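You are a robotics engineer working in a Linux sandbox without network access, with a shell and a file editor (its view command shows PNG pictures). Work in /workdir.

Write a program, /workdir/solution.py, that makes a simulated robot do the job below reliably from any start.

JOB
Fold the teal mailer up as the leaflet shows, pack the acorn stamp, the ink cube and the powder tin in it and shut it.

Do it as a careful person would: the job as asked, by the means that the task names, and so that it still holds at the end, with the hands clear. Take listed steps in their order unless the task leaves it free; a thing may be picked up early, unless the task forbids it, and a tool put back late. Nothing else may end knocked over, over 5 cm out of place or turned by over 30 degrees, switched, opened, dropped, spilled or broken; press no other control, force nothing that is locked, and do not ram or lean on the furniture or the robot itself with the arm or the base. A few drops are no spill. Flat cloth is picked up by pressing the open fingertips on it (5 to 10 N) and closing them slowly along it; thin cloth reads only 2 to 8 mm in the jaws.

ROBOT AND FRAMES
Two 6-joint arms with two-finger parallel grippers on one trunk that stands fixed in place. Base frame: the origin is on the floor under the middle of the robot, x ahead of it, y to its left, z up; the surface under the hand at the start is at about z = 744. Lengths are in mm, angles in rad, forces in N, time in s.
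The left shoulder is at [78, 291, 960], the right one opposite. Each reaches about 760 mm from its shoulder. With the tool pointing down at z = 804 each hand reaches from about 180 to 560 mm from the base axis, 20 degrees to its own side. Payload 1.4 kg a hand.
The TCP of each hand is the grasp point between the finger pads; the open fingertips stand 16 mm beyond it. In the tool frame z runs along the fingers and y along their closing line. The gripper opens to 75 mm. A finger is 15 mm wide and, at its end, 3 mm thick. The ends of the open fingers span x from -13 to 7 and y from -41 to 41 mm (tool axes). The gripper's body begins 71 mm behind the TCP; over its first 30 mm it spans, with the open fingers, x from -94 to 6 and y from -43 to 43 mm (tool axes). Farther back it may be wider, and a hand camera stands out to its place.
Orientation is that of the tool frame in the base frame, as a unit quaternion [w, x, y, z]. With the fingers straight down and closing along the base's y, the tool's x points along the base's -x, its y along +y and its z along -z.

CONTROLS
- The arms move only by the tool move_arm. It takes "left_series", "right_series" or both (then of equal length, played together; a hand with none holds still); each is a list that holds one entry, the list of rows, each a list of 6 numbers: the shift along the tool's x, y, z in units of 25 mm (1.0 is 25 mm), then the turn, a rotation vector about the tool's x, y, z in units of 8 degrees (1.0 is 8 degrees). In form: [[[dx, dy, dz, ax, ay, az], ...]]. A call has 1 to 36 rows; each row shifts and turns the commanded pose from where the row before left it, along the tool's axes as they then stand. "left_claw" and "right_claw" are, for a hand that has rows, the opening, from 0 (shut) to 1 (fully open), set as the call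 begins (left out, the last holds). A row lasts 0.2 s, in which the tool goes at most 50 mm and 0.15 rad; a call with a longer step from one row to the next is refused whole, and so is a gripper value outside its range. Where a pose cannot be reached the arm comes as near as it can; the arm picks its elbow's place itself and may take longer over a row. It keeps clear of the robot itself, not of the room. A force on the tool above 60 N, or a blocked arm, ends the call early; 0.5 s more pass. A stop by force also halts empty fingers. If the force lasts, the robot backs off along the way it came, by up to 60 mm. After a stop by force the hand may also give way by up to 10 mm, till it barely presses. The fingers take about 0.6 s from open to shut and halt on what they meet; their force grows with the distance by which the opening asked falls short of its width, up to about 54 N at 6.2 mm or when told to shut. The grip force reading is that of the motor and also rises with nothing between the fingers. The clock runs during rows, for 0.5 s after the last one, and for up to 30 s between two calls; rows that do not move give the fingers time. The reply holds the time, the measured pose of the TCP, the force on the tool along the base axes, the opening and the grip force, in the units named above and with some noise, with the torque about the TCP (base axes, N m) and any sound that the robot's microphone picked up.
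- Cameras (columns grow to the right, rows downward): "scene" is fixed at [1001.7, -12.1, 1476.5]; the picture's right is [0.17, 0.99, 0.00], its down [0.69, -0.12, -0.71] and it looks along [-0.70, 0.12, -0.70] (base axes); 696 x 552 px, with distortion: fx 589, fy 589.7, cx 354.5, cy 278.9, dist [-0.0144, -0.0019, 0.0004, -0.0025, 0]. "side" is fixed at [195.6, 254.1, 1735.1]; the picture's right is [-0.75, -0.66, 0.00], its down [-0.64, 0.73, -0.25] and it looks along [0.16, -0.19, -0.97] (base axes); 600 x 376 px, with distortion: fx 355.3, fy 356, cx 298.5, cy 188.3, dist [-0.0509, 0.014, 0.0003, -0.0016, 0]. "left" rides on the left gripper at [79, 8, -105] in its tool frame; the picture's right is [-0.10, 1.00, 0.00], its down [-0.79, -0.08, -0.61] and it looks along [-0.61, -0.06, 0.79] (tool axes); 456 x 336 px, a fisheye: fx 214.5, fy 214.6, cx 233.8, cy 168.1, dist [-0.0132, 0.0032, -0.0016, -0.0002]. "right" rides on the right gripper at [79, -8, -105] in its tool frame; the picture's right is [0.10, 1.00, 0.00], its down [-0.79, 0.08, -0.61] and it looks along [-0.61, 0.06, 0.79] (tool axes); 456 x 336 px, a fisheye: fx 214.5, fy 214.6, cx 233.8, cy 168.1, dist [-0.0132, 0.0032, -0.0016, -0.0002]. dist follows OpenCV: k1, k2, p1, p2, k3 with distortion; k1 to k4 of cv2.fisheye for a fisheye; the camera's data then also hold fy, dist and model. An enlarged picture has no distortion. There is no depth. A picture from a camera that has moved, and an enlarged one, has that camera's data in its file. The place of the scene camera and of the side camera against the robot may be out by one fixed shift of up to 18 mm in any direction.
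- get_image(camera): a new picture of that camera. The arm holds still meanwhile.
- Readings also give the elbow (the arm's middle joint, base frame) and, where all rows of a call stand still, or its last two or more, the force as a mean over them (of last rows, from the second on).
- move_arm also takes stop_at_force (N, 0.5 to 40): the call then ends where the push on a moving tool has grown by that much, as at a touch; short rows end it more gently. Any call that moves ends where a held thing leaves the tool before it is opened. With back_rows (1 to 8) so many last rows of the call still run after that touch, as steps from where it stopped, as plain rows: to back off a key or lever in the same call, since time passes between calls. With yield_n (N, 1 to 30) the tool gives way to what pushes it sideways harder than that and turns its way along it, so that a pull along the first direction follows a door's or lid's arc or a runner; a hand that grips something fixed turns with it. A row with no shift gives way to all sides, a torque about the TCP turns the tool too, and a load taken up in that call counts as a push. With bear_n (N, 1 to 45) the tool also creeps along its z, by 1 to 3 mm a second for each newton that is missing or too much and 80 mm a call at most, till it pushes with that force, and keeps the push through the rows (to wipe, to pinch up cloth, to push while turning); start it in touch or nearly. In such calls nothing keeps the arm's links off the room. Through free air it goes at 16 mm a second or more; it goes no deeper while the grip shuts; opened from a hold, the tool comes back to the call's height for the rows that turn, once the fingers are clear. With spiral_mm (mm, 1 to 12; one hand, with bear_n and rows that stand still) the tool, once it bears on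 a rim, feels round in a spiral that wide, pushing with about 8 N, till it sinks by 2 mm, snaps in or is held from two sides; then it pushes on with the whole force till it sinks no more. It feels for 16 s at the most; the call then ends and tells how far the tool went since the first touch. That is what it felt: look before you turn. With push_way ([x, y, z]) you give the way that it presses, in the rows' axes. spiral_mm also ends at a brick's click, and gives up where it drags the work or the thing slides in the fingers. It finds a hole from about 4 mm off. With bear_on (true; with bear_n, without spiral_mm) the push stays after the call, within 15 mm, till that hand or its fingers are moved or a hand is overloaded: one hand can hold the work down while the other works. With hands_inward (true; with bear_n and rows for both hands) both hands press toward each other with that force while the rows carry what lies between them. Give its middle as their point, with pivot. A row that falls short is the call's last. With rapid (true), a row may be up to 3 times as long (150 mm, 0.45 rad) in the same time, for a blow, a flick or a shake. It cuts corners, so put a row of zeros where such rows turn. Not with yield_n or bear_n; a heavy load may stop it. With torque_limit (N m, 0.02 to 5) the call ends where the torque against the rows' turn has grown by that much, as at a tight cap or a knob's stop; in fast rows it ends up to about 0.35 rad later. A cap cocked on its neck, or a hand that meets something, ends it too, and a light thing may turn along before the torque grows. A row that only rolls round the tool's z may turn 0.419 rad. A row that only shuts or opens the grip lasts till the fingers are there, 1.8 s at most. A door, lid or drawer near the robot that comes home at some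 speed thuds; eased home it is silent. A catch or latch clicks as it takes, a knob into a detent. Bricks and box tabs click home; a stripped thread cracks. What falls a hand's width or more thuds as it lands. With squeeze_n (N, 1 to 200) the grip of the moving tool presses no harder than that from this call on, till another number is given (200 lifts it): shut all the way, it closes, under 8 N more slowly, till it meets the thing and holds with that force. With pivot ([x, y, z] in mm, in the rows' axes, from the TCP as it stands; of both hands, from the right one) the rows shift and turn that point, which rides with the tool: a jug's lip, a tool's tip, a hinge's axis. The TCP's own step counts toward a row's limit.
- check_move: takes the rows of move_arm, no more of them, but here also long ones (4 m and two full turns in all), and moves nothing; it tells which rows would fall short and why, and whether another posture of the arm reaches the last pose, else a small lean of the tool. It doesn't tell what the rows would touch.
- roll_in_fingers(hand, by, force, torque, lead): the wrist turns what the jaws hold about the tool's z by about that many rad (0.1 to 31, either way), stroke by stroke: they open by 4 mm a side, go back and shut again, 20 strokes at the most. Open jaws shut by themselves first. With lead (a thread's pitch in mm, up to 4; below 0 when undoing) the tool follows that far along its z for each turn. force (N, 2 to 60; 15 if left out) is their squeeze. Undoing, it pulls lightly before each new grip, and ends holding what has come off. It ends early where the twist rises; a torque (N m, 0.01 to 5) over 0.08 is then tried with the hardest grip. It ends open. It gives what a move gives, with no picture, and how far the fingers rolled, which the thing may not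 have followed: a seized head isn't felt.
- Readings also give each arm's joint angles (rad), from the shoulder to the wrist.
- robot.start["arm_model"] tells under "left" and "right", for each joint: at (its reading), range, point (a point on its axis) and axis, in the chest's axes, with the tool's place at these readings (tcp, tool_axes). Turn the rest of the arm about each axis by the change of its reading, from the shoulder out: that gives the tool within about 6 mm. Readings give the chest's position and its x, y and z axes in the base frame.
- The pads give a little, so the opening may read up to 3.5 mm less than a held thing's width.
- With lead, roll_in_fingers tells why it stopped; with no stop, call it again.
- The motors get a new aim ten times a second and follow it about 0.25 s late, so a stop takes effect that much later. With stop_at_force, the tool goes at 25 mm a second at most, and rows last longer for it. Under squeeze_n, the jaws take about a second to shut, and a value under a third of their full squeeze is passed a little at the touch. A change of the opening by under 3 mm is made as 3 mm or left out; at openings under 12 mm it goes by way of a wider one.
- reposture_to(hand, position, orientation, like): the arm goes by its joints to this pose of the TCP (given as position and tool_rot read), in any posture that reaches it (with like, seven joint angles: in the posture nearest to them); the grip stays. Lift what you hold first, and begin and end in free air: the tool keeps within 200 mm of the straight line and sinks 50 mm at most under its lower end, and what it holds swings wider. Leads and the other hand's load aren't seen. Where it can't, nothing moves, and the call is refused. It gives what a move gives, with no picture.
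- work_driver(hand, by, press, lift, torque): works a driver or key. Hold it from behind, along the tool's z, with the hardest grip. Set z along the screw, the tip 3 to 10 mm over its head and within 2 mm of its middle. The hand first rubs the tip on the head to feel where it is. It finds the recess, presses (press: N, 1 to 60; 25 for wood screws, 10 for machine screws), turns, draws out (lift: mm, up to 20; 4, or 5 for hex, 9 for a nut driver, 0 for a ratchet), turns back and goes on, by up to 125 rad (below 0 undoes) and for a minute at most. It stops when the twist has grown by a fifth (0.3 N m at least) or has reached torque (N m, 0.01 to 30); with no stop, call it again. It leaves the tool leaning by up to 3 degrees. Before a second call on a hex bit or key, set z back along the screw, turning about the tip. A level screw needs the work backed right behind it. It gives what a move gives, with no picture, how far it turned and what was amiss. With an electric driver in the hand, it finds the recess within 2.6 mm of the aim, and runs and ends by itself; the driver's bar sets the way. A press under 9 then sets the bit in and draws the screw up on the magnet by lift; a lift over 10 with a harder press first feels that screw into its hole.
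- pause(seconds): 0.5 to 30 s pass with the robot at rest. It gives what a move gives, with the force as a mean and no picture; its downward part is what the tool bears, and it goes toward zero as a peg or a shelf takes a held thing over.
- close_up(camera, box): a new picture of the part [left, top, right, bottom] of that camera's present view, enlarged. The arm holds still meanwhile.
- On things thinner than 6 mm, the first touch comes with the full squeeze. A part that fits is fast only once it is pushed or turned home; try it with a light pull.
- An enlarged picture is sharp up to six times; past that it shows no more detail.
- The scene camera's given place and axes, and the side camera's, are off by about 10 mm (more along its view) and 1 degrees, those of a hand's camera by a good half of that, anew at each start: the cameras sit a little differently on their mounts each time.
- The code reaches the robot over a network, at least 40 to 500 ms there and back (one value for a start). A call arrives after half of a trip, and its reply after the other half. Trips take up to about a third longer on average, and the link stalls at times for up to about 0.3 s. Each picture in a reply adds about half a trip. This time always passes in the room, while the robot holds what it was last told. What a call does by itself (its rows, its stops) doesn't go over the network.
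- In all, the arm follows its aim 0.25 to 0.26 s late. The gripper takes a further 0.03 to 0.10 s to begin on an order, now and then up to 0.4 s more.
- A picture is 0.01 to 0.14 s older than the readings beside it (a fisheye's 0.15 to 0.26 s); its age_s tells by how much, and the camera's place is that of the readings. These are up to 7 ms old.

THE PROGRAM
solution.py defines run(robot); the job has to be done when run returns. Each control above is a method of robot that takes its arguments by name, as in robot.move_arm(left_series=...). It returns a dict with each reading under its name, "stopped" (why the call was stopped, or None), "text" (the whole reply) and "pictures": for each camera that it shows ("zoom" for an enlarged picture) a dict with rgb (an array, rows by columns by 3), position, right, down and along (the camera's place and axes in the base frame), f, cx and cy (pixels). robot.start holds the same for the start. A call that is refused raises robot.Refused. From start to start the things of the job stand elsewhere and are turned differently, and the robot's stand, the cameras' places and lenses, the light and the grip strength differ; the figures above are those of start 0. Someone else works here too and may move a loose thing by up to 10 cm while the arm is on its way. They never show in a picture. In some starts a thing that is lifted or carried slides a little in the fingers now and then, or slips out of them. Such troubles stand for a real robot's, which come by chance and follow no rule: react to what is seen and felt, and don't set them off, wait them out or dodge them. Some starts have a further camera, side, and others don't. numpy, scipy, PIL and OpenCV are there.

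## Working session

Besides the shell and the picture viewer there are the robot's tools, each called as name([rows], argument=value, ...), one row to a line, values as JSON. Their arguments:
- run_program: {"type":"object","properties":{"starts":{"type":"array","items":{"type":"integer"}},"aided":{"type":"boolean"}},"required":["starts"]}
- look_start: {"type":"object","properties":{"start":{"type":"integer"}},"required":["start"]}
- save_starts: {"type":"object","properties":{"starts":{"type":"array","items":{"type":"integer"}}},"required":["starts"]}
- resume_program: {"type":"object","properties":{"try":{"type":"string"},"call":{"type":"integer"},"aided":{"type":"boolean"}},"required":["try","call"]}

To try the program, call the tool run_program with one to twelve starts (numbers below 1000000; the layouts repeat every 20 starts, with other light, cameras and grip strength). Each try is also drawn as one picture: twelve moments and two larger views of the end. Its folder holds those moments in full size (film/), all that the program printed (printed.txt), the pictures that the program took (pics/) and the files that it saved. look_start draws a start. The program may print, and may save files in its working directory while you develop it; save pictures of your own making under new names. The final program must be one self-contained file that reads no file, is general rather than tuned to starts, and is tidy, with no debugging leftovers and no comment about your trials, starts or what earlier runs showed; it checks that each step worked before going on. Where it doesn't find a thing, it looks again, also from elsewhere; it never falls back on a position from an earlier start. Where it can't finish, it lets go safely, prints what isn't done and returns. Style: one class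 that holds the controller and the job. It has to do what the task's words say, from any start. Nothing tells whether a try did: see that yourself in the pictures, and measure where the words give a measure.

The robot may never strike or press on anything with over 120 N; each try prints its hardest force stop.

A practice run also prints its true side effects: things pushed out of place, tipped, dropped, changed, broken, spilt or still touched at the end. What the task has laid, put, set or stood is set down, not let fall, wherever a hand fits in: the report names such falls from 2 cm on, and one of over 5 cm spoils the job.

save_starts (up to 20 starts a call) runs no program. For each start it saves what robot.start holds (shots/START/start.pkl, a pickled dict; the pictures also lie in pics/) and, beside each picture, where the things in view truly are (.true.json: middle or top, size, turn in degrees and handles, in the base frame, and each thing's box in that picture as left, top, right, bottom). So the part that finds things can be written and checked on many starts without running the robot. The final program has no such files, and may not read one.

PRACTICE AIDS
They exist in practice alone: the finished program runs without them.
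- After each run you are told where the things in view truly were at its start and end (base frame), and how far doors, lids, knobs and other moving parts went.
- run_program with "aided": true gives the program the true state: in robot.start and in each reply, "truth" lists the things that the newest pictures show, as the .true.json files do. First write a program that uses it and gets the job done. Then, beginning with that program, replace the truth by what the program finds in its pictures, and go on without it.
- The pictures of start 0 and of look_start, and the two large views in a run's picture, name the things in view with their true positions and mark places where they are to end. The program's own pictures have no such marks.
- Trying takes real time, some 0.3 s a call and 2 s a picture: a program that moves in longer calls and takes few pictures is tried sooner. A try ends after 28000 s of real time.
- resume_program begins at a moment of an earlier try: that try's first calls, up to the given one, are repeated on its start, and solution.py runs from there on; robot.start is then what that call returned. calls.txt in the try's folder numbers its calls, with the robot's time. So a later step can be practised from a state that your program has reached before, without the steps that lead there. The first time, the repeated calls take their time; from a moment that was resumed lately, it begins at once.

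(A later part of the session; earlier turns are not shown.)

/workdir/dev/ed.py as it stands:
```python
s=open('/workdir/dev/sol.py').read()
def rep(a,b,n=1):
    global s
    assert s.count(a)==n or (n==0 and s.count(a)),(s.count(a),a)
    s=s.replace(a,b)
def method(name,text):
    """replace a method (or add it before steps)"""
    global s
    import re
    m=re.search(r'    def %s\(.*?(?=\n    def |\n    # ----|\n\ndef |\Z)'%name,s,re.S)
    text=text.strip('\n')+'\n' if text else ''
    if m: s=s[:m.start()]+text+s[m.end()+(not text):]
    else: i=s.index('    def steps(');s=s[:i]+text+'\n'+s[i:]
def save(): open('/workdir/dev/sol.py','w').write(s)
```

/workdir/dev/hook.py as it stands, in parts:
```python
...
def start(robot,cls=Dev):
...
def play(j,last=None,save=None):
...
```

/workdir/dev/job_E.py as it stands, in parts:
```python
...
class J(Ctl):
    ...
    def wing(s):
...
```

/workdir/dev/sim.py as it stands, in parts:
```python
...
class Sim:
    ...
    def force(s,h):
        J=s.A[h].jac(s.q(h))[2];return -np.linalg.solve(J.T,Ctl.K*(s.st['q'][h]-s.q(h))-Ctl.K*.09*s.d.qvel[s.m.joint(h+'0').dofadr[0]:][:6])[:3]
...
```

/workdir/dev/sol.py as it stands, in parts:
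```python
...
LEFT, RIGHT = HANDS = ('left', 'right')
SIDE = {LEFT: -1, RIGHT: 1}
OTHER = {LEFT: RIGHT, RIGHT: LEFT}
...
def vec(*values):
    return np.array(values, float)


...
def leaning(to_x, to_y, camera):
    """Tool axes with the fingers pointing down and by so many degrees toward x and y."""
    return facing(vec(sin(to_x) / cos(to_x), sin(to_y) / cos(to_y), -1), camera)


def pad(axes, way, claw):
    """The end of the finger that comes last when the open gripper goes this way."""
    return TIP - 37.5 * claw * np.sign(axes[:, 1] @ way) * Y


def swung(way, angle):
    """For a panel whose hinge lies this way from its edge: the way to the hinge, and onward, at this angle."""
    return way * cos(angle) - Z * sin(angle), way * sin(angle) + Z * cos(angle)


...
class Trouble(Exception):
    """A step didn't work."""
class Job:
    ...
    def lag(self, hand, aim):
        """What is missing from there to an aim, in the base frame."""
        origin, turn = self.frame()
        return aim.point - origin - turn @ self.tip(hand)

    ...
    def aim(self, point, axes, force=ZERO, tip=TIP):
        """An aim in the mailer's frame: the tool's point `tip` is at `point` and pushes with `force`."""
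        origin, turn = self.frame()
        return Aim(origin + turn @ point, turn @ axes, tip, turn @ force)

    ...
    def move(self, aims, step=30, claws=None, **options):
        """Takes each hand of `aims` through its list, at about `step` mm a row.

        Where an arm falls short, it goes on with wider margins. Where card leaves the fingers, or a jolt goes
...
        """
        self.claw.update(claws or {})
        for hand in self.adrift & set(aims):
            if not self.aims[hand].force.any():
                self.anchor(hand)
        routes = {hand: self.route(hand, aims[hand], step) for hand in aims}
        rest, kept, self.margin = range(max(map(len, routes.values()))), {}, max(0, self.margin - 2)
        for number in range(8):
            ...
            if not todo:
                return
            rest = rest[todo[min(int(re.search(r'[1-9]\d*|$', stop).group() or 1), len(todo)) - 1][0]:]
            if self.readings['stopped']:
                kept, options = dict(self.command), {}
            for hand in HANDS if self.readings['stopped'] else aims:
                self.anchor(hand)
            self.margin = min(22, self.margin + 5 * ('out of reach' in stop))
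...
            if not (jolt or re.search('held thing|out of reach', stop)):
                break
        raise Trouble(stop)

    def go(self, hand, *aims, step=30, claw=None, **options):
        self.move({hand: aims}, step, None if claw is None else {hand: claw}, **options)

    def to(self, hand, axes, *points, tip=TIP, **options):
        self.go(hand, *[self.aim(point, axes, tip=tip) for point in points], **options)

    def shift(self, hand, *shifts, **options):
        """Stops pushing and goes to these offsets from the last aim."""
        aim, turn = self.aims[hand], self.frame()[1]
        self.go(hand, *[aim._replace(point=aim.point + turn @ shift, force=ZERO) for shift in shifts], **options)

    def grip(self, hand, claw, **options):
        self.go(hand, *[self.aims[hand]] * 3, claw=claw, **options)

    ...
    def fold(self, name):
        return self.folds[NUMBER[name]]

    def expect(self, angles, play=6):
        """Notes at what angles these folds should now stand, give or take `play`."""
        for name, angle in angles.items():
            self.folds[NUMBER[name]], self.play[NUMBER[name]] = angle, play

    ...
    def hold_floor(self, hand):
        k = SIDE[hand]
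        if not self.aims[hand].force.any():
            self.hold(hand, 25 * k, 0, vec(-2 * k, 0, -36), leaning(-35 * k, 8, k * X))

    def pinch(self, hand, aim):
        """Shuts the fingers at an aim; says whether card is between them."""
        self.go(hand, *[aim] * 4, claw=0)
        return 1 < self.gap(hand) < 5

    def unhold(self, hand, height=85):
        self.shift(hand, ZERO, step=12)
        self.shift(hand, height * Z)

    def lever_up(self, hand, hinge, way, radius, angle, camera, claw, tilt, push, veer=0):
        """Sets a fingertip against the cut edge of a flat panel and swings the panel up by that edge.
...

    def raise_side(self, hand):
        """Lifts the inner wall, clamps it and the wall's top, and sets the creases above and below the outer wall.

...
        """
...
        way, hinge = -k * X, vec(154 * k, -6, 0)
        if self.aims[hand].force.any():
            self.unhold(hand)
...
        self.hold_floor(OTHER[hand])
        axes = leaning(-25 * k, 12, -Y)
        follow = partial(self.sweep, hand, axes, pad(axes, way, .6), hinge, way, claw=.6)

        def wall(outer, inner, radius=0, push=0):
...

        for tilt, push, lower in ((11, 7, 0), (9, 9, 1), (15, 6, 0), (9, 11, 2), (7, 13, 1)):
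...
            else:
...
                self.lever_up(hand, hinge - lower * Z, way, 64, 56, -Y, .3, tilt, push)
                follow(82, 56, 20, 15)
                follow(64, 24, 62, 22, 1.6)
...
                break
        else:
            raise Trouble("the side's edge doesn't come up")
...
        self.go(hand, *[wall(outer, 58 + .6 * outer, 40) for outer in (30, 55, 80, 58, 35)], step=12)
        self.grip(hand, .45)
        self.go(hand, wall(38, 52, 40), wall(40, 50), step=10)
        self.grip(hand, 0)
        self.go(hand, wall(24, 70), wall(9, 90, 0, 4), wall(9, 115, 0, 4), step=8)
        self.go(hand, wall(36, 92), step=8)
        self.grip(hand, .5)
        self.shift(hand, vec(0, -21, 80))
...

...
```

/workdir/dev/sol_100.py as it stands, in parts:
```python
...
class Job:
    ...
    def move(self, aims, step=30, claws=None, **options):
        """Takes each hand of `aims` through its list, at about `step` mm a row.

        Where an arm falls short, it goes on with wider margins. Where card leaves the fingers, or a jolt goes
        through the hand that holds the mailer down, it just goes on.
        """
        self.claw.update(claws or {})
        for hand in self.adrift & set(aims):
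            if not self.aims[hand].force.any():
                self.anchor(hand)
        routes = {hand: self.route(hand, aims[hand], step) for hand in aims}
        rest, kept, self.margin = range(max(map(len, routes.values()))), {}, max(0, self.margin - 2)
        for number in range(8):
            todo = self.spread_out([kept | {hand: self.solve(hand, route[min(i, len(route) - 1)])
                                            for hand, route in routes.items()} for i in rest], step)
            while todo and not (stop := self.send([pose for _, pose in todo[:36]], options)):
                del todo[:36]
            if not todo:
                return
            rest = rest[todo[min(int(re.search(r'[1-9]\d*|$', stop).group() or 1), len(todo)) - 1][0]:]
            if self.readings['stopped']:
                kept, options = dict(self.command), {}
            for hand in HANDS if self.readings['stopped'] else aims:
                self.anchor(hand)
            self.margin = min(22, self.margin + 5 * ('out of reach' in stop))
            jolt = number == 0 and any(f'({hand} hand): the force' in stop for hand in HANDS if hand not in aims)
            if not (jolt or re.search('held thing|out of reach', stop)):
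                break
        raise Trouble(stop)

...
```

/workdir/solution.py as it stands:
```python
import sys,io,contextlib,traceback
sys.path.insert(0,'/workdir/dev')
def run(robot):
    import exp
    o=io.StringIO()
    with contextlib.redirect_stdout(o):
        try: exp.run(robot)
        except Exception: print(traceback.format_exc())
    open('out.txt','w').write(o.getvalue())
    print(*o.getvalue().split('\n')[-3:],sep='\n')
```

```bash
cd /workdir; python - <<'E'
import sys; sys.path.insert(0,'/workdir/dev')
from ed import *
method('raise_side','''    def raise_side(self, hand):
        """Lifts the inner wall, clamps it and the wall's top, and sets the creases above and below the outer wall.

        For the deep grip the hand keeps to the front, so that its body passes the lid's wing.
        """
        k, folds = SIDE[hand], [f'{hand} {name}' for name in ('outer', 'top', 'inner')]
        way, hinge = -k * X, vec(154 * k, -6, 0)
        if self.aims[hand].force.any():
            self.unhold(hand)
        self.to(hand, leaning(0, 0, -Y), (230 * k, -6, 90 + self.fold(folds[0])))
        self.hold_floor(OTHER[hand])
        axes = leaning(-25 * k, 12, -Y)
        follow = partial(self.sweep, hand, axes, pad(axes, way, .6), hinge, way, claw=.6)

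        def wall(outer, inner, radius=0, push=0):
            inward, (y, lean) = swung(way, outer)[0], (-8, 15) if radius else (-18, 19)
            point = vec(95.7 * k, y, 0) - 58.3 * inward - radius * swung(way, inner)[0]
            return self.aim(point, leaning(k * (inner - 90), lean, -Y), push * inward)

        for tilt, push, lower in ((11, 7, 0), (9, 9, 1), (15, 6, 0), (9, 11, 2), (7, 13, 1)):
            outer, _, inner = np.cumsum([self.fold(name) for name in folds])
            if inner > 35:
                self.go(hand, wall(outer, inner, 90), wall(outer, inner, 42), claw=.8, step=15)
            else:
                outer, inner = 3, 65
                self.lever_up(hand, hinge - lower * Z, way, 64, 56, -Y, .3, tilt, push)
                follow(82, 56, 20, 15)
                follow(64, 24, 62, 22, 1.6)
            if self.pinch(hand, wall(outer, inner, 42)):
                break
        else:
            raise Trouble("the side's edge doesn't come up")
        self.expect(dict(zip(folds, (30, 30, 7))))
        self.go(hand, *[wall(outer, 58 + .6 * outer, 40) for outer in (30, 55, 80, 58, 35)], step=12)
        self.grip(hand, .45)
        self.go(hand, wall(38, 52, 40), wall(40, 50), step=10)
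        self.grip(hand, 0)
        self.go(hand, wall(24, 70), wall(9, 90, 0, 4), wall(9, 115, 0, 4), step=8)
        self.go(hand, wall(36, 92), step=8)
        self.grip(hand, .5)
        self.shift(hand, vec(0, -21, 80))
        self.expect(dict(zip(folds, (34, 46, 7))))
''')
rep('''            jolt = number == 0 and any(f'({hand} hand): the force' in stop for hand in HANDS if hand not in aims)
''','''            steady = [hand for hand in HANDS if hand not in aims and np.linalg.norm(self.lag(hand, self.aims[hand])[:2]) < 20]
            jolt = number == 0 and any(f'({hand} hand): the force' in stop for hand in steady)
''',1)
rep('''        through the hand that holds the mailer down, it just goes on.''','''        through the hand that holds the mailer down without shifting it, it just goes on.''',1)
save()
E
cat > dev/exp.py <<'E'
from hook import *
def run(robot): play(start(robot),LAST)
LAST=13
E
diff dev/sol_100.py dev/sol.py | wc -l
```

```text
51
```

resume_program(try="100_start192", call=227, aided=true)

```text
start 192: the program ran to its end; ended at 654 s after 108 calls; force stops 0; side effects: so mailer is still touched; picture: runs/103_start192/film.png
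truly, at the start (base frame, mm): teal mailer middle [387.0, 248.0, 747.0], turned -73.0 degrees; acorn stamp middle [585.0, -158.0, 764.0], turned -137.0 degrees; teal mailer inside top [391.0, 249.0, 748.0], turned -73.0 degrees; ink cube middle [540.0, -105.0, 763.0], turned -151.0 degrees; powder tin middle [504.0, -46.0, 763.0], turned -133.0 degrees; teal mailer front wall middle [308.0, 224.0, 747.0], turned to 0.0 degrees (shut 90.0, open 0.0); teal mailer right front ear middle [343.0, 113.0, 747.0], turned to -0.0 degrees (shut 90.0, open 0.0); teal mailer left front ear middle [275.0, 335.0, 747.0], turned to -0.0 degrees (shut 90.0, open 0.0); teal mailer right outer wall middle [423.0, 128.0, 747.0], turned to -0.0 degrees (shut 90.0, open 0.0); teal mailer back wall middle [466.0, 272.0, 747.0], turned to -0.0 degrees (shut 90.0, open 0.0); teal mailer left outer wall middle [350.0, 367.0, 747.0], turned to -0.0 degrees (shut 90.0, open 0.0); teal mailer right wall top middle [433.0, 97.0, 747.0], turned to 0.0 degrees (shut 90.0, open 0.0); teal mailer left wall top middle [341.0, 398.0, 747.0], turned to 0.0 degrees (shut 90.0, open 0.0); teal mailer right back ear middle [499.0, 161.0, 747.0], turned to 0.0 degrees (shut 90.0, open 0.0); teal mailer left back ear middle [431.0, 383.0, 747.0], turned to 0.0 degrees (shut 90.0, open 0.0); teal mailer right inner wall middle [442.0, 67.0, 747.0], turned to 0.0 degrees (shut 90.0, open 0.0)
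truly, at the end (base frame, mm): teal mailer middle [403.0, 204.0, 747.0], turned -83.0 degrees; acorn stamp middle [585.0, -158.0, 764.0], turned -137.0 degrees; teal mailer inside top [407.0, 205.0, 748.0], turned -83.0 degrees; ink cube middle [540.0, -105.0, 763.0], turned -151.0 degrees; powder tin middle [504.0, -46.0, 763.0], turned -133.0 degrees; teal mailer left inner wall middle [393.0, 293.0, 776.0], turned to 86.2 degrees (shut 90.0, open 0.0); teal mailer left outer wall middle [392.0, 299.0, 776.0], turned to 89.6 degrees (shut 90.0, open 0.0); teal mailer front wall middle [349.0, 198.0, 776.0], turned to 89.4 degrees (shut 90.0, open 0.0); teal mailer back wall middle [457.0, 210.0, 776.0], turned to 90.2 degrees (shut 90.0, open 0.0); teal mailer left back ear middle [422.0, 300.0, 775.0], turned to 89.5 degrees (shut 90.0, open 0.0); teal mailer left front ear middle [362.0, 292.0, 775.0], turned to 89.5 degrees (shut 90.0, open 0.0); teal mailer left wall top middle [392.0, 296.0, 805.0], turned to 93.9 degrees (shut 90.0, open 0.0); teal mailer right wall top middle [414.0, 112.0, 805.0], turned to 94.1 degrees (shut 90.0, open 0.0); teal mailer lid middle [480.0, 213.0, 852.0], turned to -27.3 degrees (shut 90.0, open 0.0); teal mailer right inner wall middle [414.0, 115.0, 776.0], turned to 86.3 degrees (shut 90.0, open 0.0); teal mailer right outer wall middle [414.0, 109.0, 776.0], turned to 89.6 degrees (shut 90.0, open 0.0)
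truly, parts that move: teal mailer front wall turns from 90 (shut) to 0 (open) degrees: 0 at the start, 0 to 92.1 on the way, 89.4 at the end; teal mailer right front ear turns from 90 (shut) to 0 (open) degrees: -0 at the start, -0 to 103.9 on the way, 89.5 at the end; teal mailer left front ear turns from 90 (shut) to 0 (open) degrees: -0 at the start, -0 to 104.3 on the way, 89.5 at the end; teal mailer right outer wall turns from 90 (shut) to 0 (open) degrees: -0 at the start, -0 to 90.4 on the way, 89.6 at the end; teal mailer back wall turns from 90 (shut) to 0 (open) degrees: -0 at the start, -0 to 92.5 on the way, 90.2 at the end; teal mailer left outer wall turns from 90 (shut) to 0 (open) degrees: -0 at the start, -0 to 90.4 on the way, 89.6 at the end; teal mailer right wall top turns from 90 (shut) to 0 (open) degrees: 0 at the start, 0 to 130.9 on the way, 94.1 at the end; teal mailer left wall top turns from 90 (shut) to 0 (open) degrees: 0 at the start, 0 to 141.6 on the way, 93.9 at the end
   fw=89 rfe=90 lfe=90 row=90 bw=90 low=90 rwt=94 lwt=94 rbe=90 lbe=90 riw=86 l=-27 liw=86 X=403 Y=204 Z=747 yaw=-83
OK to 13 call 335 clock 653.3
```

```bash
cd /workdir; d=$(ls -d runs/*_start192 | tail -1); echo $d; cut -c1-170 $d/out.txt | grep -v ' look' | awk '/^== 8/,/^== 9/; /^== 11/,/^== 12/'; grep -n 'heard\|STOP\|TROUBLE\|^   [a-z]*=' $d/out.txt | cut -c1-200
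```

```text
runs/103_start192
== 8 raise the left side, from call 227
 1109#228 L -229 -4 90 e 1 2 0 F -1 4 0 g0 GIVE 0 7 | 
 888#229 L -218 -3 61 e 0 3 2 F 1 -1 1 g22 | 
 889#230 L -227 -3 26 e 2 3 2 F 1 0 2 g22 | 
 891#232 L -227 -4 8 e 2 2 1 F 1 -3 0 g22 | 
 893#233 L -213 -5 -1 e 5 1 0 F -5 -4 2 g23 | 
 895#234 L -187 -3 49 e 3 3 -3 F -4 0 1 g22 | lwt=36 liw=23
 897#235 L -196 1 65 e 0 4 2 F -1 4 -1 g22 | lwt=13 liw=6
 1126#236 L -226 -5 14 e -1 1 1 F -1 -1 1 g45 | 
 1127#237 L -179 -5 36 e -3 1 0 F -3 1 0 g45 | low=6 lwt=33 liw=20
 870#238 L -172 -8 40 e -1 0 -1 F 0 1 1 g2 | low=8 lwt=37 X=402
 1133#239 L -152 -6 73 e -1 2 0 F 1 0 0 g2 | low=40 lwt=26 liw=14 Y=204
 1134#240 L -152 -6 72 e -1 2 0 F -1 0 1 g34 | lwt=17 liw=9
 1135#241 L -141 -17 38 e -1 1 1 F -2 1 0 g34 | low=37
 1136#242 L -141 -17 38 e -1 1 0 F -1 0 1 g2 | low=41 lwt=9 liw=2
 1137#243 L -154 -21 12 e -1 -3 2 F -5 -1 12 g2 | low=9 lwt=100 liw=7 X=400 yaw=-83
 1138#244 L -148 -19 33 e -5 -1 -1 F -1 5 0 g2 | low=31 lwt=60 liw=3
 1139#245 L -144 -19 33 e -1 -1 -1 F 0 1 0 g37 | lwt=51 liw=6
 1140#246 L -143 -42 114 e 0 -3 0 F 0 0 -2 g37 | 
   fw=92 rfe=89 lfe=88 bw=92 low=31 lwt=51 rbe=87 lbe=90 l=-23 liw=6 X=400 Y=204 Z=747 yaw=-83
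== 9 crease the left side, from call 247
== 11 raise the right side, from call 279
 1108#280 R 24 4 7 e -2 1 1 F -4 5 1 g0 | 
 1108#281 R 24 3 90 e -2 0 -1 F 2 -3 -2 g0 | 
 1109#282 R 229 -6 89 e -1 0 -1 F 0 1 0 g0 | 
 1110#283 L -26 1 89 e -1 1 -1 F 0 3 -1 g0 | 
 1110#285 L -25 0 20 e 0 0 2 F 0 -1 1 g0 | 
 1110#286 L -28 -10 -3 e -3 -10 -9 F 1 1 28 g0 | 
 888#287 R 219 -7 58 e 1 -1 -1 F -3 6 -2 g22 | 
 889#288 R 229 -8 24 e 0 -2 0 F -1 0 1 g22 | 
 891#290 R 229 -7 6 e 0 -1 -1 F 3 -5 1 g22 | 
 893#291 R 213 -7 1 e -5 -1 2 F 9 -5 1 g23 | Y=206
 895#292 R 185 -7 51 e -5 -1 -1 F 8 -6 4 g22 | rwt=20 riw=41
 897#293 R 193 -8 64 e -1 -1 -1 F -4 7 0 g22 | rwt=5 riw=16
 1126#294 R 225 -7 15 e 0 -1 1 F -1 0 1 g45 | 
 1127#295 R 177 -6 38 e 1 0 2 F 4 -5 2 g45 | row=6 rwt=18 riw=37
 870#296 R 172 -11 40 e 0 -3 -2 F -1 3 1 g2 | riw=42
 1133#297 R 154 -3 72 e 3 5 0 F -3 1 0 g2 GIVE 0 15 | row=34 rwt=14 riw=34 X=404 Y=204
 1134#298 R 152 -7 71 e 0 1 -1 F -1 1 0 g34 | row=36 rwt=9 riw=23
 1135#299 R 140 -19 38 e -1 -1 0 F -1 0 1 g34 | row=31 riw=21
 1136#300 R 141 -19 36 e 1 -1 -1 F 2 -2 3 g2 | row=39 rwt=12 riw=0
 1137#301 R 150 -22 13 e -3 -4 4 F -2 7 8 g2 | row=9 rwt=104 riw=-2
 1138#302 R 146 -20 34 e 3 -2 -1 F -5 4 0 g2 | row=29 rwt=66
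 1139#303 R 143 -18 34 e 0 0 -1 F 1 -1 0 g37 | rwt=54 riw=4
 1140#304 R 142 -38 111 e 0 1 -3 F 0 0 -1 g37 | 
   fw=89 rfe=89 lfe=90 row=29 bw=90 low=90 rwt=54 lwt=94 rbe=87 lbe=90 riw=4 l=-28 liw=86 X=403 Y=204 Z=747 yaw=-83
== 12 crease the right side, from call 305
22:   fw=92 rfe=89 lfe=88 bw=92 low=31 lwt=51 rbe=87 lbe=90 l=-23 liw=6 X=400 Y=204 Z=747 yaw=-83
37:   fw=89 rfe=89 lfe=88 bw=90 low=45 lwt=79 rbe=87 lbe=90 l=-23 liw=9 X=400 Y=204 Z=747 yaw=-83
52:   heard: click, click
57:   fw=89 rfe=89 lfe=90 bw=90 low=90 lwt=94 rbe=87 lbe=90 l=-28 liw=86 X=402 Y=204 Z=747 yaw=-83
84:   fw=89 rfe=89 lfe=90 row=29 bw=90 low=90 rwt=54 lwt=94 rbe=87 lbe=90 riw=4 l=-28 liw=86 X=403 Y=204 Z=747 yaw=-83
97:   fw=89 rfe=89 lfe=90 row=45 bw=90 low=90 rwt=72 lwt=94 rbe=87 lbe=90 riw=10 l=-28 liw=86 X=403 Y=204 Z=747 yaw=-83
112:   heard: click, click
117:   fw=89 rfe=90 lfe=90 row=90 bw=90 low=90 rwt=94 lwt=94 rbe=90 lbe=90 riw=86 l=-27 liw=86 X=403 Y=204 Z=747 yaw=-83
```

```bash
cd /workdir; cat > dev/exp.py <<'E'
from hook import *
class D2(Dev):
    fired=()
    def go(s,h,*a,**k):
        super().go(h,*a,**k)
        key=(h,sys._getframe(1).f_lineno)
        if key in ((LEFT,1137),(RIGHT,1133)) and key not in s.fired:
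            s.fired+=(key,);raise Trouble('injected')
def run(robot): play(start(robot,D2),LAST)
LAST=None
E
sed -n '1133p;1137p' dev/sol.py; cat solution.py | head -3
```

```text
        self.go(hand, *[wall(outer, 58 + .6 * outer, 40) for outer in (30, 55, 80, 58, 35)], step=12)
        self.go(hand, wall(24, 70), wall(9, 90, 0, 4), wall(9, 115, 0, 4), step=8)
import sys,io,contextlib,traceback
sys.path.insert(0,'/workdir/dev')
def run(robot):
```

resume_program(try="100_start192", call=227, aided=true)

```text
start 192: the program ran to its end; ended at 1076 s after 325 calls; force stops 0; side effects: none; picture: runs/104_start192/film.png
truly, at the start (base frame, mm): teal mailer middle [387.0, 248.0, 747.0], turned -73.0 degrees; acorn stamp middle [585.0, -158.0, 764.0], turned -137.0 degrees; teal mailer inside top [391.0, 249.0, 748.0], turned -73.0 degrees; ink cube middle [540.0, -105.0, 763.0], turned -151.0 degrees; powder tin middle [504.0, -46.0, 763.0], turned -133.0 degrees; teal mailer front wall middle [308.0, 224.0, 747.0], turned to 0.0 degrees (shut 90.0, open 0.0); teal mailer right front ear middle [343.0, 113.0, 747.0], turned to -0.0 degrees (shut 90.0, open 0.0); teal mailer left front ear middle [275.0, 335.0, 747.0], turned to -0.0 degrees (shut 90.0, open 0.0); teal mailer right outer wall middle [423.0, 128.0, 747.0], turned to -0.0 degrees (shut 90.0, open 0.0); teal mailer back wall middle [466.0, 272.0, 747.0], turned to -0.0 degrees (shut 90.0, open 0.0); teal mailer left outer wall middle [350.0, 367.0, 747.0], turned to -0.0 degrees (shut 90.0, open 0.0); teal mailer right wall top middle [433.0, 97.0, 747.0], turned to 0.0 degrees (shut 90.0, open 0.0); teal mailer left wall top middle [341.0, 398.0, 747.0], turned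 to 0.0 degrees (shut 90.0, open 0.0); teal mailer right back ear middle [499.0, 161.0, 747.0], turned to 0.0 degrees (shut 90.0, open 0.0); teal mailer left back ear middle [431.0, 383.0, 747.0], turned to 0.0 degrees (shut 90.0, open 0.0); teal mailer right inner wall middle [442.0, 67.0, 747.0], turned to 0.0 degrees (shut 90.0, open 0.0)
truly, at the end (base frame, mm): teal mailer middle [382.0, 168.0, 747.0], turned -83.0 degrees; acorn stamp middle [374.0, 218.0, 758.0], turned -85.0 degrees; teal mailer inside top [386.0, 169.0, 748.0], turned -83.0 degrees; ink cube middle [382.0, 168.0, 757.0], turned -84.0 degrees; powder tin middle [386.0, 125.0, 758.0], turned -67.0 degrees; teal mailer left wall top middle [370.0, 260.0, 805.0], turned to 93.2 degrees (shut 90.0, open 0.0); teal mailer left front ear middle [340.0, 256.0, 775.0], turned to 89.5 degrees (shut 90.0, open 0.0); teal mailer left outer wall middle [370.0, 264.0, 776.0], turned to 89.5 degrees (shut 90.0, open 0.0); teal mailer left lid wing middle [372.0, 253.0, 781.0], turned to 88.9 degrees (shut 90.0, open 0.0); teal mailer left inner wall middle [371.0, 256.0, 776.0], turned to 86.1 degrees (shut 90.0, open 0.0); teal mailer left back ear middle [400.0, 264.0, 774.0], turned to 89.5 degrees (shut 90.0, open 0.0); teal mailer lid middle [382.0, 168.0, 803.0], turned to 91.5 degrees (shut 90.0, open 0.0); teal mailer front wall middle [328.0, 161.0, 776.0], turned to 89.3 degrees (shut 90.0, open 0.0); teal mailer tuck flap middle [331.0, 162.0, 775.0], turned to 88.1 degrees (shut 90.0, open 0.0); teal mailer back wall middle [435.0, 175.0, 776.0], turned to 91.0 degrees (shut 90.0, open 0.0); teal mailer right wall top middle [393.0, 76.0, 805.0], turned to 94.0 degrees (shut 90.0, open 0.0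)
truly, parts that move: teal mailer front wall turns from 90 (shut) to 0 (open) degrees: 0 at the start, 0 to 92 on the way, 89.3 at the end; teal mailer right front ear turns from 90 (shut) to 0 (open) degrees: -0 at the start, -0 to 104.4 on the way, 89.5 at the end; teal mailer left front ear turns from 90 (shut) to 0 (open) degrees: -0 at the start, -0 to 95.7 on the way, 89.5 at the end; teal mailer right outer wall turns from 90 (shut) to 0 (open) degrees: -0 at the start, -0 to 90.4 on the way, 89.6 at the end; teal mailer back wall turns from 90 (shut) to 0 (open) degrees: -0 at the start, -0 to 92.5 on the way, 91 at the end; teal mailer left outer wall turns from 90 (shut) to 0 (open) degrees: -0 at the start, -0.1 to 90.4 on the way, 89.5 at the end; teal mailer right wall top turns from 90 (shut) to 0 (open) degrees: 0 at the start, 0 to 130.8 on the way, 94 at the end; teal mailer left wall top turns from 90 (shut) to 0 (open) degrees: 0 at the start, 0 to 136.5 on the way, 93.2 at the end
 1625#552 R 461 -138 190 e -2 -1 0 F 1 0 -3 g10 | 
OK to 18 call 552 clock 1075.4 ['8:injected', '11:injected']
```

```bash
cd /workdir; d=$(ls -d runs/*_start192 | tail -1); echo $d; cut -c1-170 $d/out.txt | grep -A26 TROUBLE; grep -n 'heard\|STOP\|TROUBLE' $d/out.txt | cut -c1-200
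```

```text
runs/104_start192
TROUBLE 243 injected
 1621#245 L -157 -19 12 e -4 0 1 F 1 2 1 g12 | low=5 lwt=98 liw=6
 1623#246 L -125 -38 149 e 0 2 0 F 0 0 -2 g12 | liw=2
 1625#247 L -199 -68 190 e 1 0 0 F 1 -3 -2 g12 | low=30
 1621#248 R 20 2 4 e -12 11 17 F 3 1 13 g10 | X=400 Y=207
 1623#249 R 69 -17 129 e -2 -3 -5 F 0 -1 -2 g10 | X=395 Y=200
 1625#250 R 496 -148 189 e 0 -2 -1 F 0 3 1 g10 | lwt=58
 1633#251 L -131 -20 149 e -1 0 -1 F -1 3 0 g12 | 
 1633 look44 L 0.87  d -4 -5 0 1 tip -5 8 0 f=80(92) lt=30(58) li=7(1) rbe=91(87)
 1634#253 L -204 -54 191 e 1 4 1 F 0 2 0 g12 | 
 1109#254 L -227 -5 121 e 3 1 -1 F 1 -3 0 g12 | 
 1110#255 R 27 -3 90 e 2 -3 0 F 5 -5 -1 g0 | 
 1110 look45 R 0.89  d -1 1 0 0 tip 1 0 0 lt=27(58) li=5(1) rbe=92(87)
 1110#257 R 24 -1 16 e -1 -1 -2 F 5 -5 1 g0 | 
 1110#258 R 33 -10 -12 e 8 -10 -18 F -1 2 36 g0 | 
 1122#259 L -165 -8 67 e 0 0 1 F 0 -1 1 g60 | 
 870#260 L -171 -8 65 e -6 0 -2 F -3 -1 1 g2 | low=22 lwt=48 liw=-5
 1133#261 L -157 -8 73 e -6 0 0 F -1 -1 1 g2 | low=26 lwt=57 liw=-1
 1134#262 L -152 -7 73 e -1 1 0 F 0 -2 1 g34 | low=28 liw=1
 1135#263 L -142 -12 37 e -2 6 0 F -3 2 1 g34 | low=8 lwt=82 liw=3
 1136#264 L -160 -11 27 e -20 7 -11 F -9 -1 2 g2 | low=6 lwt=60 liw=-9 Y=198
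 1137#265 L -148 -17 15 e 5 1 6 F 10 -5 34 g2 | low=0 lwt=107 liw=8 X=393
 1138#266 L -150 -13 35 e -7 5 1 F -1 2 -1 g2 | low=12 lwt=81 liw=2
 1139#267 L -144 -15 34 e -1 3 0 F -1 0 0 g37 | low=14 lwt=66
 1140#268 L -144 -39 114 e -1 0 0 F 0 1 -2 g37 | lwt=59
   fw=91 rfe=89 lfe=88 bw=91 low=14 lwt=59 rbe=87 lbe=89 l=-23 liw=2 X=393 Y=197 Z=747 yaw=-82
== 9 crease the left side, from call 269
--
TROUBLE 319 injected
 1621#321 R 152 -3 75 e 0 -1 0 F -1 1 -2 g12 | rwt=13 riw=20
 1623#322 R 165 -23 148 e 1 -1 -2 F 1 -1 -2 g12 | riw=15
 1625#323 R 490 -146 191 e 1 -1 1 F 0 1 0 g12 | 
 1621#324 L -25 0 6 e 4 10 8 F -2 -3 13 g10 | X=392
 1623#325 L -67 -17 142 e 1 -1 0 F 0 -1 0 g10 | X=390 Y=197
 1625#326 L -206 -60 189 e 0 0 -1 F 1 0 -2 g10 | 
 1633#327 L -131 -20 150 e -1 0 0 F 0 -1 2 g10 | 
 1633 look49 L 0.93  d -3 0 0 1 tip 0 6 0 rfe=82(89) rbe=82(87) ro=30(40) rt=23(13) ri=-0(15)
 1634#329 L -208 -52 189 e -1 0 -1 F -1 3 1 g10 | 
 1109#330 R 232 -8 120 e 2 -2 0 F 3 -7 -1 g12 | row=30 rwt=9
 1110#331 L -26 1 90 e -1 1 0 F 0 0 2 g0 | 
 1110 look50 L 0.85  d -3 1 0 0 tip 1 3 0 rfe=82(89) rbe=81(87) rt=23(9) ri=-0(15)
 1110#333 L -25 -2 20 e 0 -2 3 F 0 -1 2 g0 | 
 1110#334 L -31 -13 -3 e -6 -13 -9 F 1 2 30 g0 | 
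 1122#335 R 172 -11 66 e 1 -3 3 F 1 -4 1 g60 | 
 870#336 R 172 -10 65 e 1 -2 2 F 2 0 0 g2 | 
 1133#337 R 157 -10 73 e 6 -2 1 F -2 1 2 g2 GIVE 0 12 | rwt=21 riw=30
 1134#338 R 153 -10 74 e 2 -2 1 F 2 -1 0 g34 | row=37 rwt=11 riw=17
 1135#339 R 140 -19 40 e 0 -1 3 F 1 0 0 g34 | row=31
 1136#340 R 141 -19 38 e 1 -1 1 F 0 0 1 g2 | row=41 rwt=7 riw=3
 1137#341 R 151 -24 17 e -2 -6 8 F 1 2 10 g2 | row=14 rwt=91 riw=9 X=388
 1138#342 R 146 -23 34 e 3 -5 0 F -3 6 -1 g2 | row=30 rwt=59 riw=4 Y=195
 1139#343 R 143 -22 34 e 0 -4 0 F -1 0 0 g37 | rwt=47 riw=11
 1140#344 R 141 -41 115 e -2 -2 1 F 1 -2 -1 g37 | 
   fw=91 rfe=89 lfe=90 row=30 bw=91 low=90 rwt=47 lwt=93 rbe=87 lbe=90 riw=11 l=-25 liw=86 X=388 Y=195 Z=747 yaw=-84
== 12 crease the right side, from call 345
19:TROUBLE 243 injected
64:  STOP 287 stopped in row 2 (left hand): the held thing left the tool; the commanded pose is now the measured one
72:   heard: click, click
97:TROUBLE 319 injected
151:   heard: click, click
288:  STOP 498 stopped in row 2 (left hand): the held thing left the tool; the commanded pose is now the measured one
```

```bash
cd /workdir; python - <<'E'
import sys; sys.path.insert(0,'/workdir/dev')
from ed import *
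rep('''        way, hinge = -k * X, vec(154 * k, -6, 0)
        if self.aims[hand].force.any():''','''        way, hinge = -k * X, vec(154 * k, -6, 0)
        if self.fold(hand + ' top') > 38:
            return
        if self.aims[hand].force.any():''',1)
rep("90 + self.fold(folds[0])))","90 + self.fold(hand + ' outer')))",1)
rep("(30, 30, 7)","(30, 16, 12)",1)
rep('''        self.shift(hand, vec(0, -21, 80))
        self.expect(dict(zip(folds, (34, 46, 7))))
''','''        self.shift(hand, vec(0, -21, 80))
''',1)
rep('''        self.grip(hand, 0)
        self.go(hand, wall(24, 70),''','''        self.grip(hand, 0)
        self.expect(dict(zip(folds, (32, 50, 7))))
        self.go(hand, wall(24, 70),''',1)
save()
E
cat > dev/exp.py <<'E'
from hook import *
def run(robot): play(start(robot),LAST)
LAST=None
E
dev/final; cp solution.py dev/final_105.py; cp dev/sol.py dev/sol_105.py; python -m pyflakes solution.py 2>&1 | head; python -c "import ast;ast.parse(open('solution.py').read())"; grep -n 'debug\|print(\|open(\|truth' solution.py; sed -n 1,19p solution.py; awk 'length>130' solution.py | wc -l
```

```text
python3.13: No module named pyflakes
1667:            print(f'Stopped: {trouble}. Not done: {", ".join(todo)}.')
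"""Folds the teal mailer, packs the three things in it and shuts it.

Places on the mailer are given in its own frame: origin in the middle of the floor, x to the right,
y toward the lid, z up. Lengths are in mm, forces in N and fold angles in degrees.
"""
import re
from collections import namedtuple
from contextlib import suppress
from functools import partial
from itertools import product

import cv2
import numpy as np
from scipy.optimize import least_squares
from scipy.spatial.transform import Rotation

LEFT, RIGHT = HANDS = ('left', 'right')
SIDE = {LEFT: -1, RIGHT: 1}
OTHER = {LEFT: RIGHT, RIGHT: LEFT}
1
```

run_program(starts=[230,231,232,235,240,241,244,247,249,256])

```text
start 230: the program ran to its end; ended at 807 s after 493 calls; force stops 0; side effects: none; picture: runs/105_start230/film.png
truly, at the start (base frame, mm): teal mailer middle [282.0, 106.0, 736.0], turned -75.0 degrees; acorn stamp middle [470.0, -327.0, 752.0], turned -150.0 degrees; teal mailer inside top [286.0, 107.0, 737.0], turned -75.0 degrees; ink cube middle [437.0, -263.0, 751.0], turned -164.0 degrees; powder tin middle [414.0, -194.0, 750.0], turned -146.0 degrees; teal mailer front wall middle [202.0, 85.0, 736.0], turned to 0.0 degrees (shut 90.0, open 0.0); teal mailer right outer wall middle [314.0, -14.0, 736.0], turned to -0.0 degrees (shut 90.0, open 0.0); teal mailer right front ear middle [233.0, -27.0, 736.0], turned to -0.0 degrees (shut 90.0, open 0.0); teal mailer back wall middle [363.0, 128.0, 736.0], turned to -0.0 degrees (shut 90.0, open 0.0); teal mailer right wall top middle [322.0, -46.0, 736.0], turned to 0.0 degrees (shut 90.0, open 0.0); teal mailer right back ear middle [391.0, 15.0, 736.0], turned to 0.0 degrees (shut 90.0, open 0.0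); teal mailer right inner wall middle [330.0, -76.0, 736.0], turned to 0.0 degrees (shut 90.0, open 0.0); teal mailer left front ear middle [174.0, 198.0, 736.0], turned to -0.0 degrees (shut 90.0, open 0.0); teal mailer left outer wall middle [250.0, 227.0, 736.0], turned to -0.0 degrees (shut 90.0, open 0.0); teal mailer left back ear middle [331.0, 239.0, 736.0], turned to 0.0 degrees (shut 90.0, open 0.0); teal mailer lid middle [441.0, 148.0, 736.0], turned to -0.0 degrees (shut 90.0, open 0.0)
truly, at the end (base frame, mm): teal mailer middle [371.0, 100.0, 736.0], turned -83.0 degrees; acorn stamp middle [363.0, 144.0, 747.0], turned -84.0 degrees; teal mailer inside top [375.0, 101.0, 737.0], turned -83.0 degrees; ink cube middle [371.0, 100.0, 747.0], turned -85.0 degrees; powder tin middle [377.0, 57.0, 746.0], turned -64.0 degrees; teal mailer left wall top middle [359.0, 192.0, 794.0], turned to 82.2 degrees (shut 90.0, open 0.0); stamp set parts board middle [442.0, -262.0, 738.0], turned -156.0 degrees; teal mailer left outer wall middle [359.0, 195.0, 765.0], turned to 89.6 degrees (shut 90.0, open 0.0); teal mailer left front ear middle [329.0, 188.0, 764.0], turned to 89.5 degrees (shut 90.0, open 0.0); teal mailer left inner wall middle [360.0, 188.0, 766.0], turned to 97.0 degrees (shut 90.0, open 0.0); teal mailer left lid wing middle [361.0, 184.0, 770.0], turned to 88.9 degrees (shut 90.0, open 0.0); teal mailer left back ear middle [389.0, 196.0, 763.0], turned to 89.5 degrees (shut 90.0, open 0.0); teal mailer lid middle [371.0, 100.0, 791.0], turned to 91.5 degrees (shut 90.0, open 0.0); teal mailer front wall middle [317.0, 93.0, 765.0], turned to 89.3 degrees (shut 90.0, open 0.0); teal mailer tuck flap middle [320.0, 94.0, 764.0], turned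 to 88.1 degrees (shut 90.0, open 0.0); teal mailer right wall top middle [383.0, 8.0, 794.0], turned to 87.6 degrees (shut 90.0, open 0.0)
truly, parts that move: teal mailer front wall turns from 90 (shut) to 0 (open) degrees: 0 at the start, 0 to 159.8 on the way, 89.3 at the end; teal mailer right outer wall turns from 90 (shut) to 0 (open) degrees: -0 at the start, -0 to 90.4 on the way, 89.6 at the end; teal mailer right front ear turns from 90 (shut) to 0 (open) degrees: -0 at the start, -73.1 to 170.8 on the way, 89.5 at the end; teal mailer back wall turns from 90 (shut) to 0 (open) degrees: -0 at the start, -0.1 to 160.2 on the way, 91.1 at the end; teal mailer right wall top turns from 90 (shut) to 0 (open) degrees: 0 at the start, 0 to 145.1 on the way, 87.6 at the end; teal mailer right back ear turns from 90 (shut) to 0 (open) degrees: 0 at the start, -75.6 to 169.9 on the way, 89.5 at the end; teal mailer right inner wall turns from 90 (shut) to 0 (open) degrees: 0 at the start, -1.9 to 107.3 on the way, 92.5 at the end; teal mailer left front ear turns from 90 (shut) to 0 (open) degrees: -0 at the start, -73.1 to 168.8 on the way, 89.5 at the end

start 231: the program ran to its end; ended at 842 s after 487 calls; force stops 0; side effects: none; picture: runs/105_start231/film.png
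truly, at the start (base frame, mm): teal mailer middle [501.0, 138.0, 737.0], turned -60.0 degrees; acorn stamp middle [486.0, -150.0, 754.0], turned -37.0 degrees; teal mailer inside top [505.0, 140.0, 739.0], turned -60.0 degrees; ink cube middle [439.0, -206.0, 753.0], turned -51.0 degrees; powder tin middle [383.0, -255.0, 753.0], turned -33.0 degrees; stamp set parts board middle [436.0, -204.0, 740.0], turned -43.0 degrees; teal mailer front wall middle [429.0, 97.0, 737.0], turned to 0.0 degrees (shut 90.0, open 0.0); teal mailer left front ear middle [373.0, 199.0, 737.0], turned to -0.0 degrees (shut 90.0, open 0.0); teal mailer right front ear middle [488.0, -3.0, 737.0], turned to -0.0 degrees (shut 90.0, open 0.0); teal mailer left outer wall middle [440.0, 247.0, 737.0], turned to -0.0 degrees (shut 90.0, open 0.0); teal mailer left wall top middle [424.0, 275.0, 737.0], turned to 0.0 degrees (shut 90.0, open 0.0); teal mailer left inner wall middle [408.0, 303.0, 737.0], turned to 0.0 degrees (shut 90.0, open 0.0); teal mailer right inner wall middle [595.0, -26.0, 737.0], turned to 0.0 degrees (shut 90.0, open 0.0); teal mailer right wall top middle [579.0, 1.0, 737.0], turned to 0.0 degrees (shut 90.0, open 0.0); teal mailer right outer wall middle [563.0, 29.0, 737.0], turned to -0.0 degrees (shut 90.0, open 0.0); teal mailer back wall middle [574.0, 179.0, 737.0], turned to -0.0 degrees (shut 90.0, open 0.0)
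truly, at the end (base frame, mm): teal mailer middle [382.0, 110.0, 737.0], turned -98.0 degrees; acorn stamp middle [389.0, 167.0, 749.0], turned -8.0 degrees; teal mailer inside top [385.0, 110.0, 739.0], turned -98.0 degrees; ink cube middle [384.0, 122.0, 747.0], turned -9.0 degrees; powder tin middle [375.0, 66.0, 748.0], turned 40.0 degrees; stamp set parts board middle [438.0, -205.0, 740.0], turned -43.0 degrees; teal mailer left wall top middle [395.0, 202.0, 795.0], turned to 94.2 degrees (shut 90.0, open 0.0); teal mailer left front ear middle [364.0, 206.0, 765.0], turned to 89.5 degrees (shut 90.0, open 0.0); teal mailer left outer wall middle [395.0, 206.0, 766.0], turned to 89.6 degrees (shut 90.0, open 0.0); teal mailer left lid wing middle [394.0, 195.0, 772.0], turned to 88.2 degrees (shut 90.0, open 0.0); teal mailer left inner wall middle [394.0, 199.0, 766.0], turned to 85.8 degrees (shut 90.0, open 0.0); teal mailer left back ear middle [424.0, 198.0, 764.0], turned to 89.5 degrees (shut 90.0, open 0.0); teal mailer front wall middle [328.0, 118.0, 766.0], turned to 89.3 degrees (shut 90.0, open 0.0); teal mailer tuck flap middle [331.0, 118.0, 765.0], turned to 88.1 degrees (shut 90.0, open 0.0); teal mailer lid middle [382.0, 110.0, 793.0], turned to 91.4 degrees (shut 90.0, open 0.0); teal mailer right wall top middle [368.0, 19.0, 795.0], turned to 94.4 degrees (shut 90.0, open 0.0)
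truly, parts that move: teal mailer front wall turns from 90 (shut) to 0 (open) degrees: 0 at the start, 0 to 159.4 on the way, 89.3 at the end; teal mailer left front ear turns from 90 (shut) to 0 (open) degrees: -0 at the start, -72.2 to 167.3 on the way, 89.5 at the end; teal mailer right front ear turns from 90 (shut) to 0 (open) degrees: -0 at the start, -72.2 to 169.3 on the way, 89.5 at the end; teal mailer left outer wall turns from 90 (shut) to 0 (open) degrees: -0 at the start, -0 to 90.4 on the way, 89.6 at the end; teal mailer left wall top turns from 90 (shut) to 0 (open) degrees: 0 at the start, 0 to 142.9 on the way, 94.2 at the end; teal mailer left inner wall turns from 90 (shut) to 0 (open) degrees: 0 at the start, -1.5 to 111.5 on the way, 85.8 at the end; teal mailer right inner wall turns from 90 (shut) to 0 (open) degrees: 0 at the start, 0 to 110.2 on the way, 85.8 at the end; teal mailer right wall top turns from 90 (shut) to 0 (open) degrees: 0 at the start, 0 to 144.2 on the way, 94.4 at the end

start 232: the program ran to its end; ended at 1025 s after 523 calls; force stops 0; side effects: none; picture: runs/105_start232/film.png
truly, at the start (base frame, mm): teal mailer middle [387.0, 248.0, 747.0], turned -73.0 degrees; acorn stamp middle [585.0, -158.0, 764.0], turned -137.0 degrees; teal mailer inside top [391.0, 249.0, 748.0], turned -73.0 degrees; ink cube middle [540.0, -105.0, 763.0], turned -151.0 degrees; powder tin middle [504.0, -46.0, 763.0], turned -133.0 degrees; teal mailer front wall middle [308.0, 224.0, 747.0], turned to 0.0 degrees (shut 90.0, open 0.0); teal mailer right front ear middle [343.0, 113.0, 747.0], turned to -0.0 degrees (shut 90.0, open 0.0); teal mailer right outer wall middle [423.0, 128.0, 747.0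], turned to -0.0 degrees (shut 90.0, open 0.0); teal mailer right wall top middle [433.0, 97.0, 747.0], turned to 0.0 degrees (shut 90.0, open 0.0); teal mailer back wall middle [466.0, 272.0, 747.0], turned to -0.0 degrees (shut 90.0, open 0.0); teal mailer right back ear middle [499.0, 161.0, 747.0], turned to 0.0 degrees (shut 90.0, open 0.0); teal mailer left front ear middle [275.0, 335.0, 747.0], turned to -0.0 degrees (shut 90.0, open 0.0); teal mailer right inner wall middle [442.0, 67.0, 747.0], turned to 0.0 degrees (shut 90.0, open 0.0); teal mailer left outer wall middle [350.0, 367.0, 747.0], turned to -0.0 degrees (shut 90.0, open 0.0); teal mailer left wall top middle [341.0, 398.0, 747.0], turned to 0.0 degrees (shut 90.0, open 0.0); teal mailer left back ear middle [431.0, 383.0, 747.0], turned to 0.0 degrees (shut 90.0, open 0.0)
truly, at the end (base frame, mm): teal mailer middle [369.0, 164.0, 747.0], turned -85.0 degrees; acorn stamp middle [366.0, 216.0, 758.0], turned -86.0 degrees; teal mailer inside top [373.0, 164.0, 748.0], turned -85.0 degrees; ink cube middle [372.0, 167.0, 757.0], turned -84.0 degrees; powder tin middle [374.0, 122.0, 758.0], turned -68.0 degrees; teal mailer left wall top middle [360.0, 256.0, 805.0], turned to 82.6 degrees (shut 90.0, open 0.0); teal mailer left outer wall middle [360.0, 260.0, 776.0], turned to 89.6 degrees (shut 90.0, open 0.0); teal mailer left front ear middle [330.0, 253.0, 775.0], turned to 89.5 degrees (shut 90.0, open 0.0); teal mailer left lid wing middle [362.0, 249.0, 781.0], turned to 88.9 degrees (shut 90.0, open 0.0); teal mailer left inner wall middle [361.0, 252.0, 777.0], turned to 96.6 degrees (shut 90.0, open 0.0); teal mailer left back ear middle [390.0, 259.0, 774.0], turned to 89.5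 degrees (shut 90.0, open 0.0); teal mailer lid middle [369.0, 164.0, 803.0], turned to 91.5 degrees (shut 90.0, open 0.0); teal mailer front wall middle [315.0, 159.0, 776.0], turned to 89.3 degrees (shut 90.0, open 0.0); teal mailer tuck flap middle [318.0, 159.0, 775.0], turned to 88.0 degrees (shut 90.0, open 0.0); teal mailer back wall middle [422.0, 169.0, 776.0], turned to 91.0 degrees (shut 90.0, open 0.0); teal mailer right wall top middle [377.0, 72.0, 805.0], turned to 85.1 degrees (shut 90.0, open 0.0)
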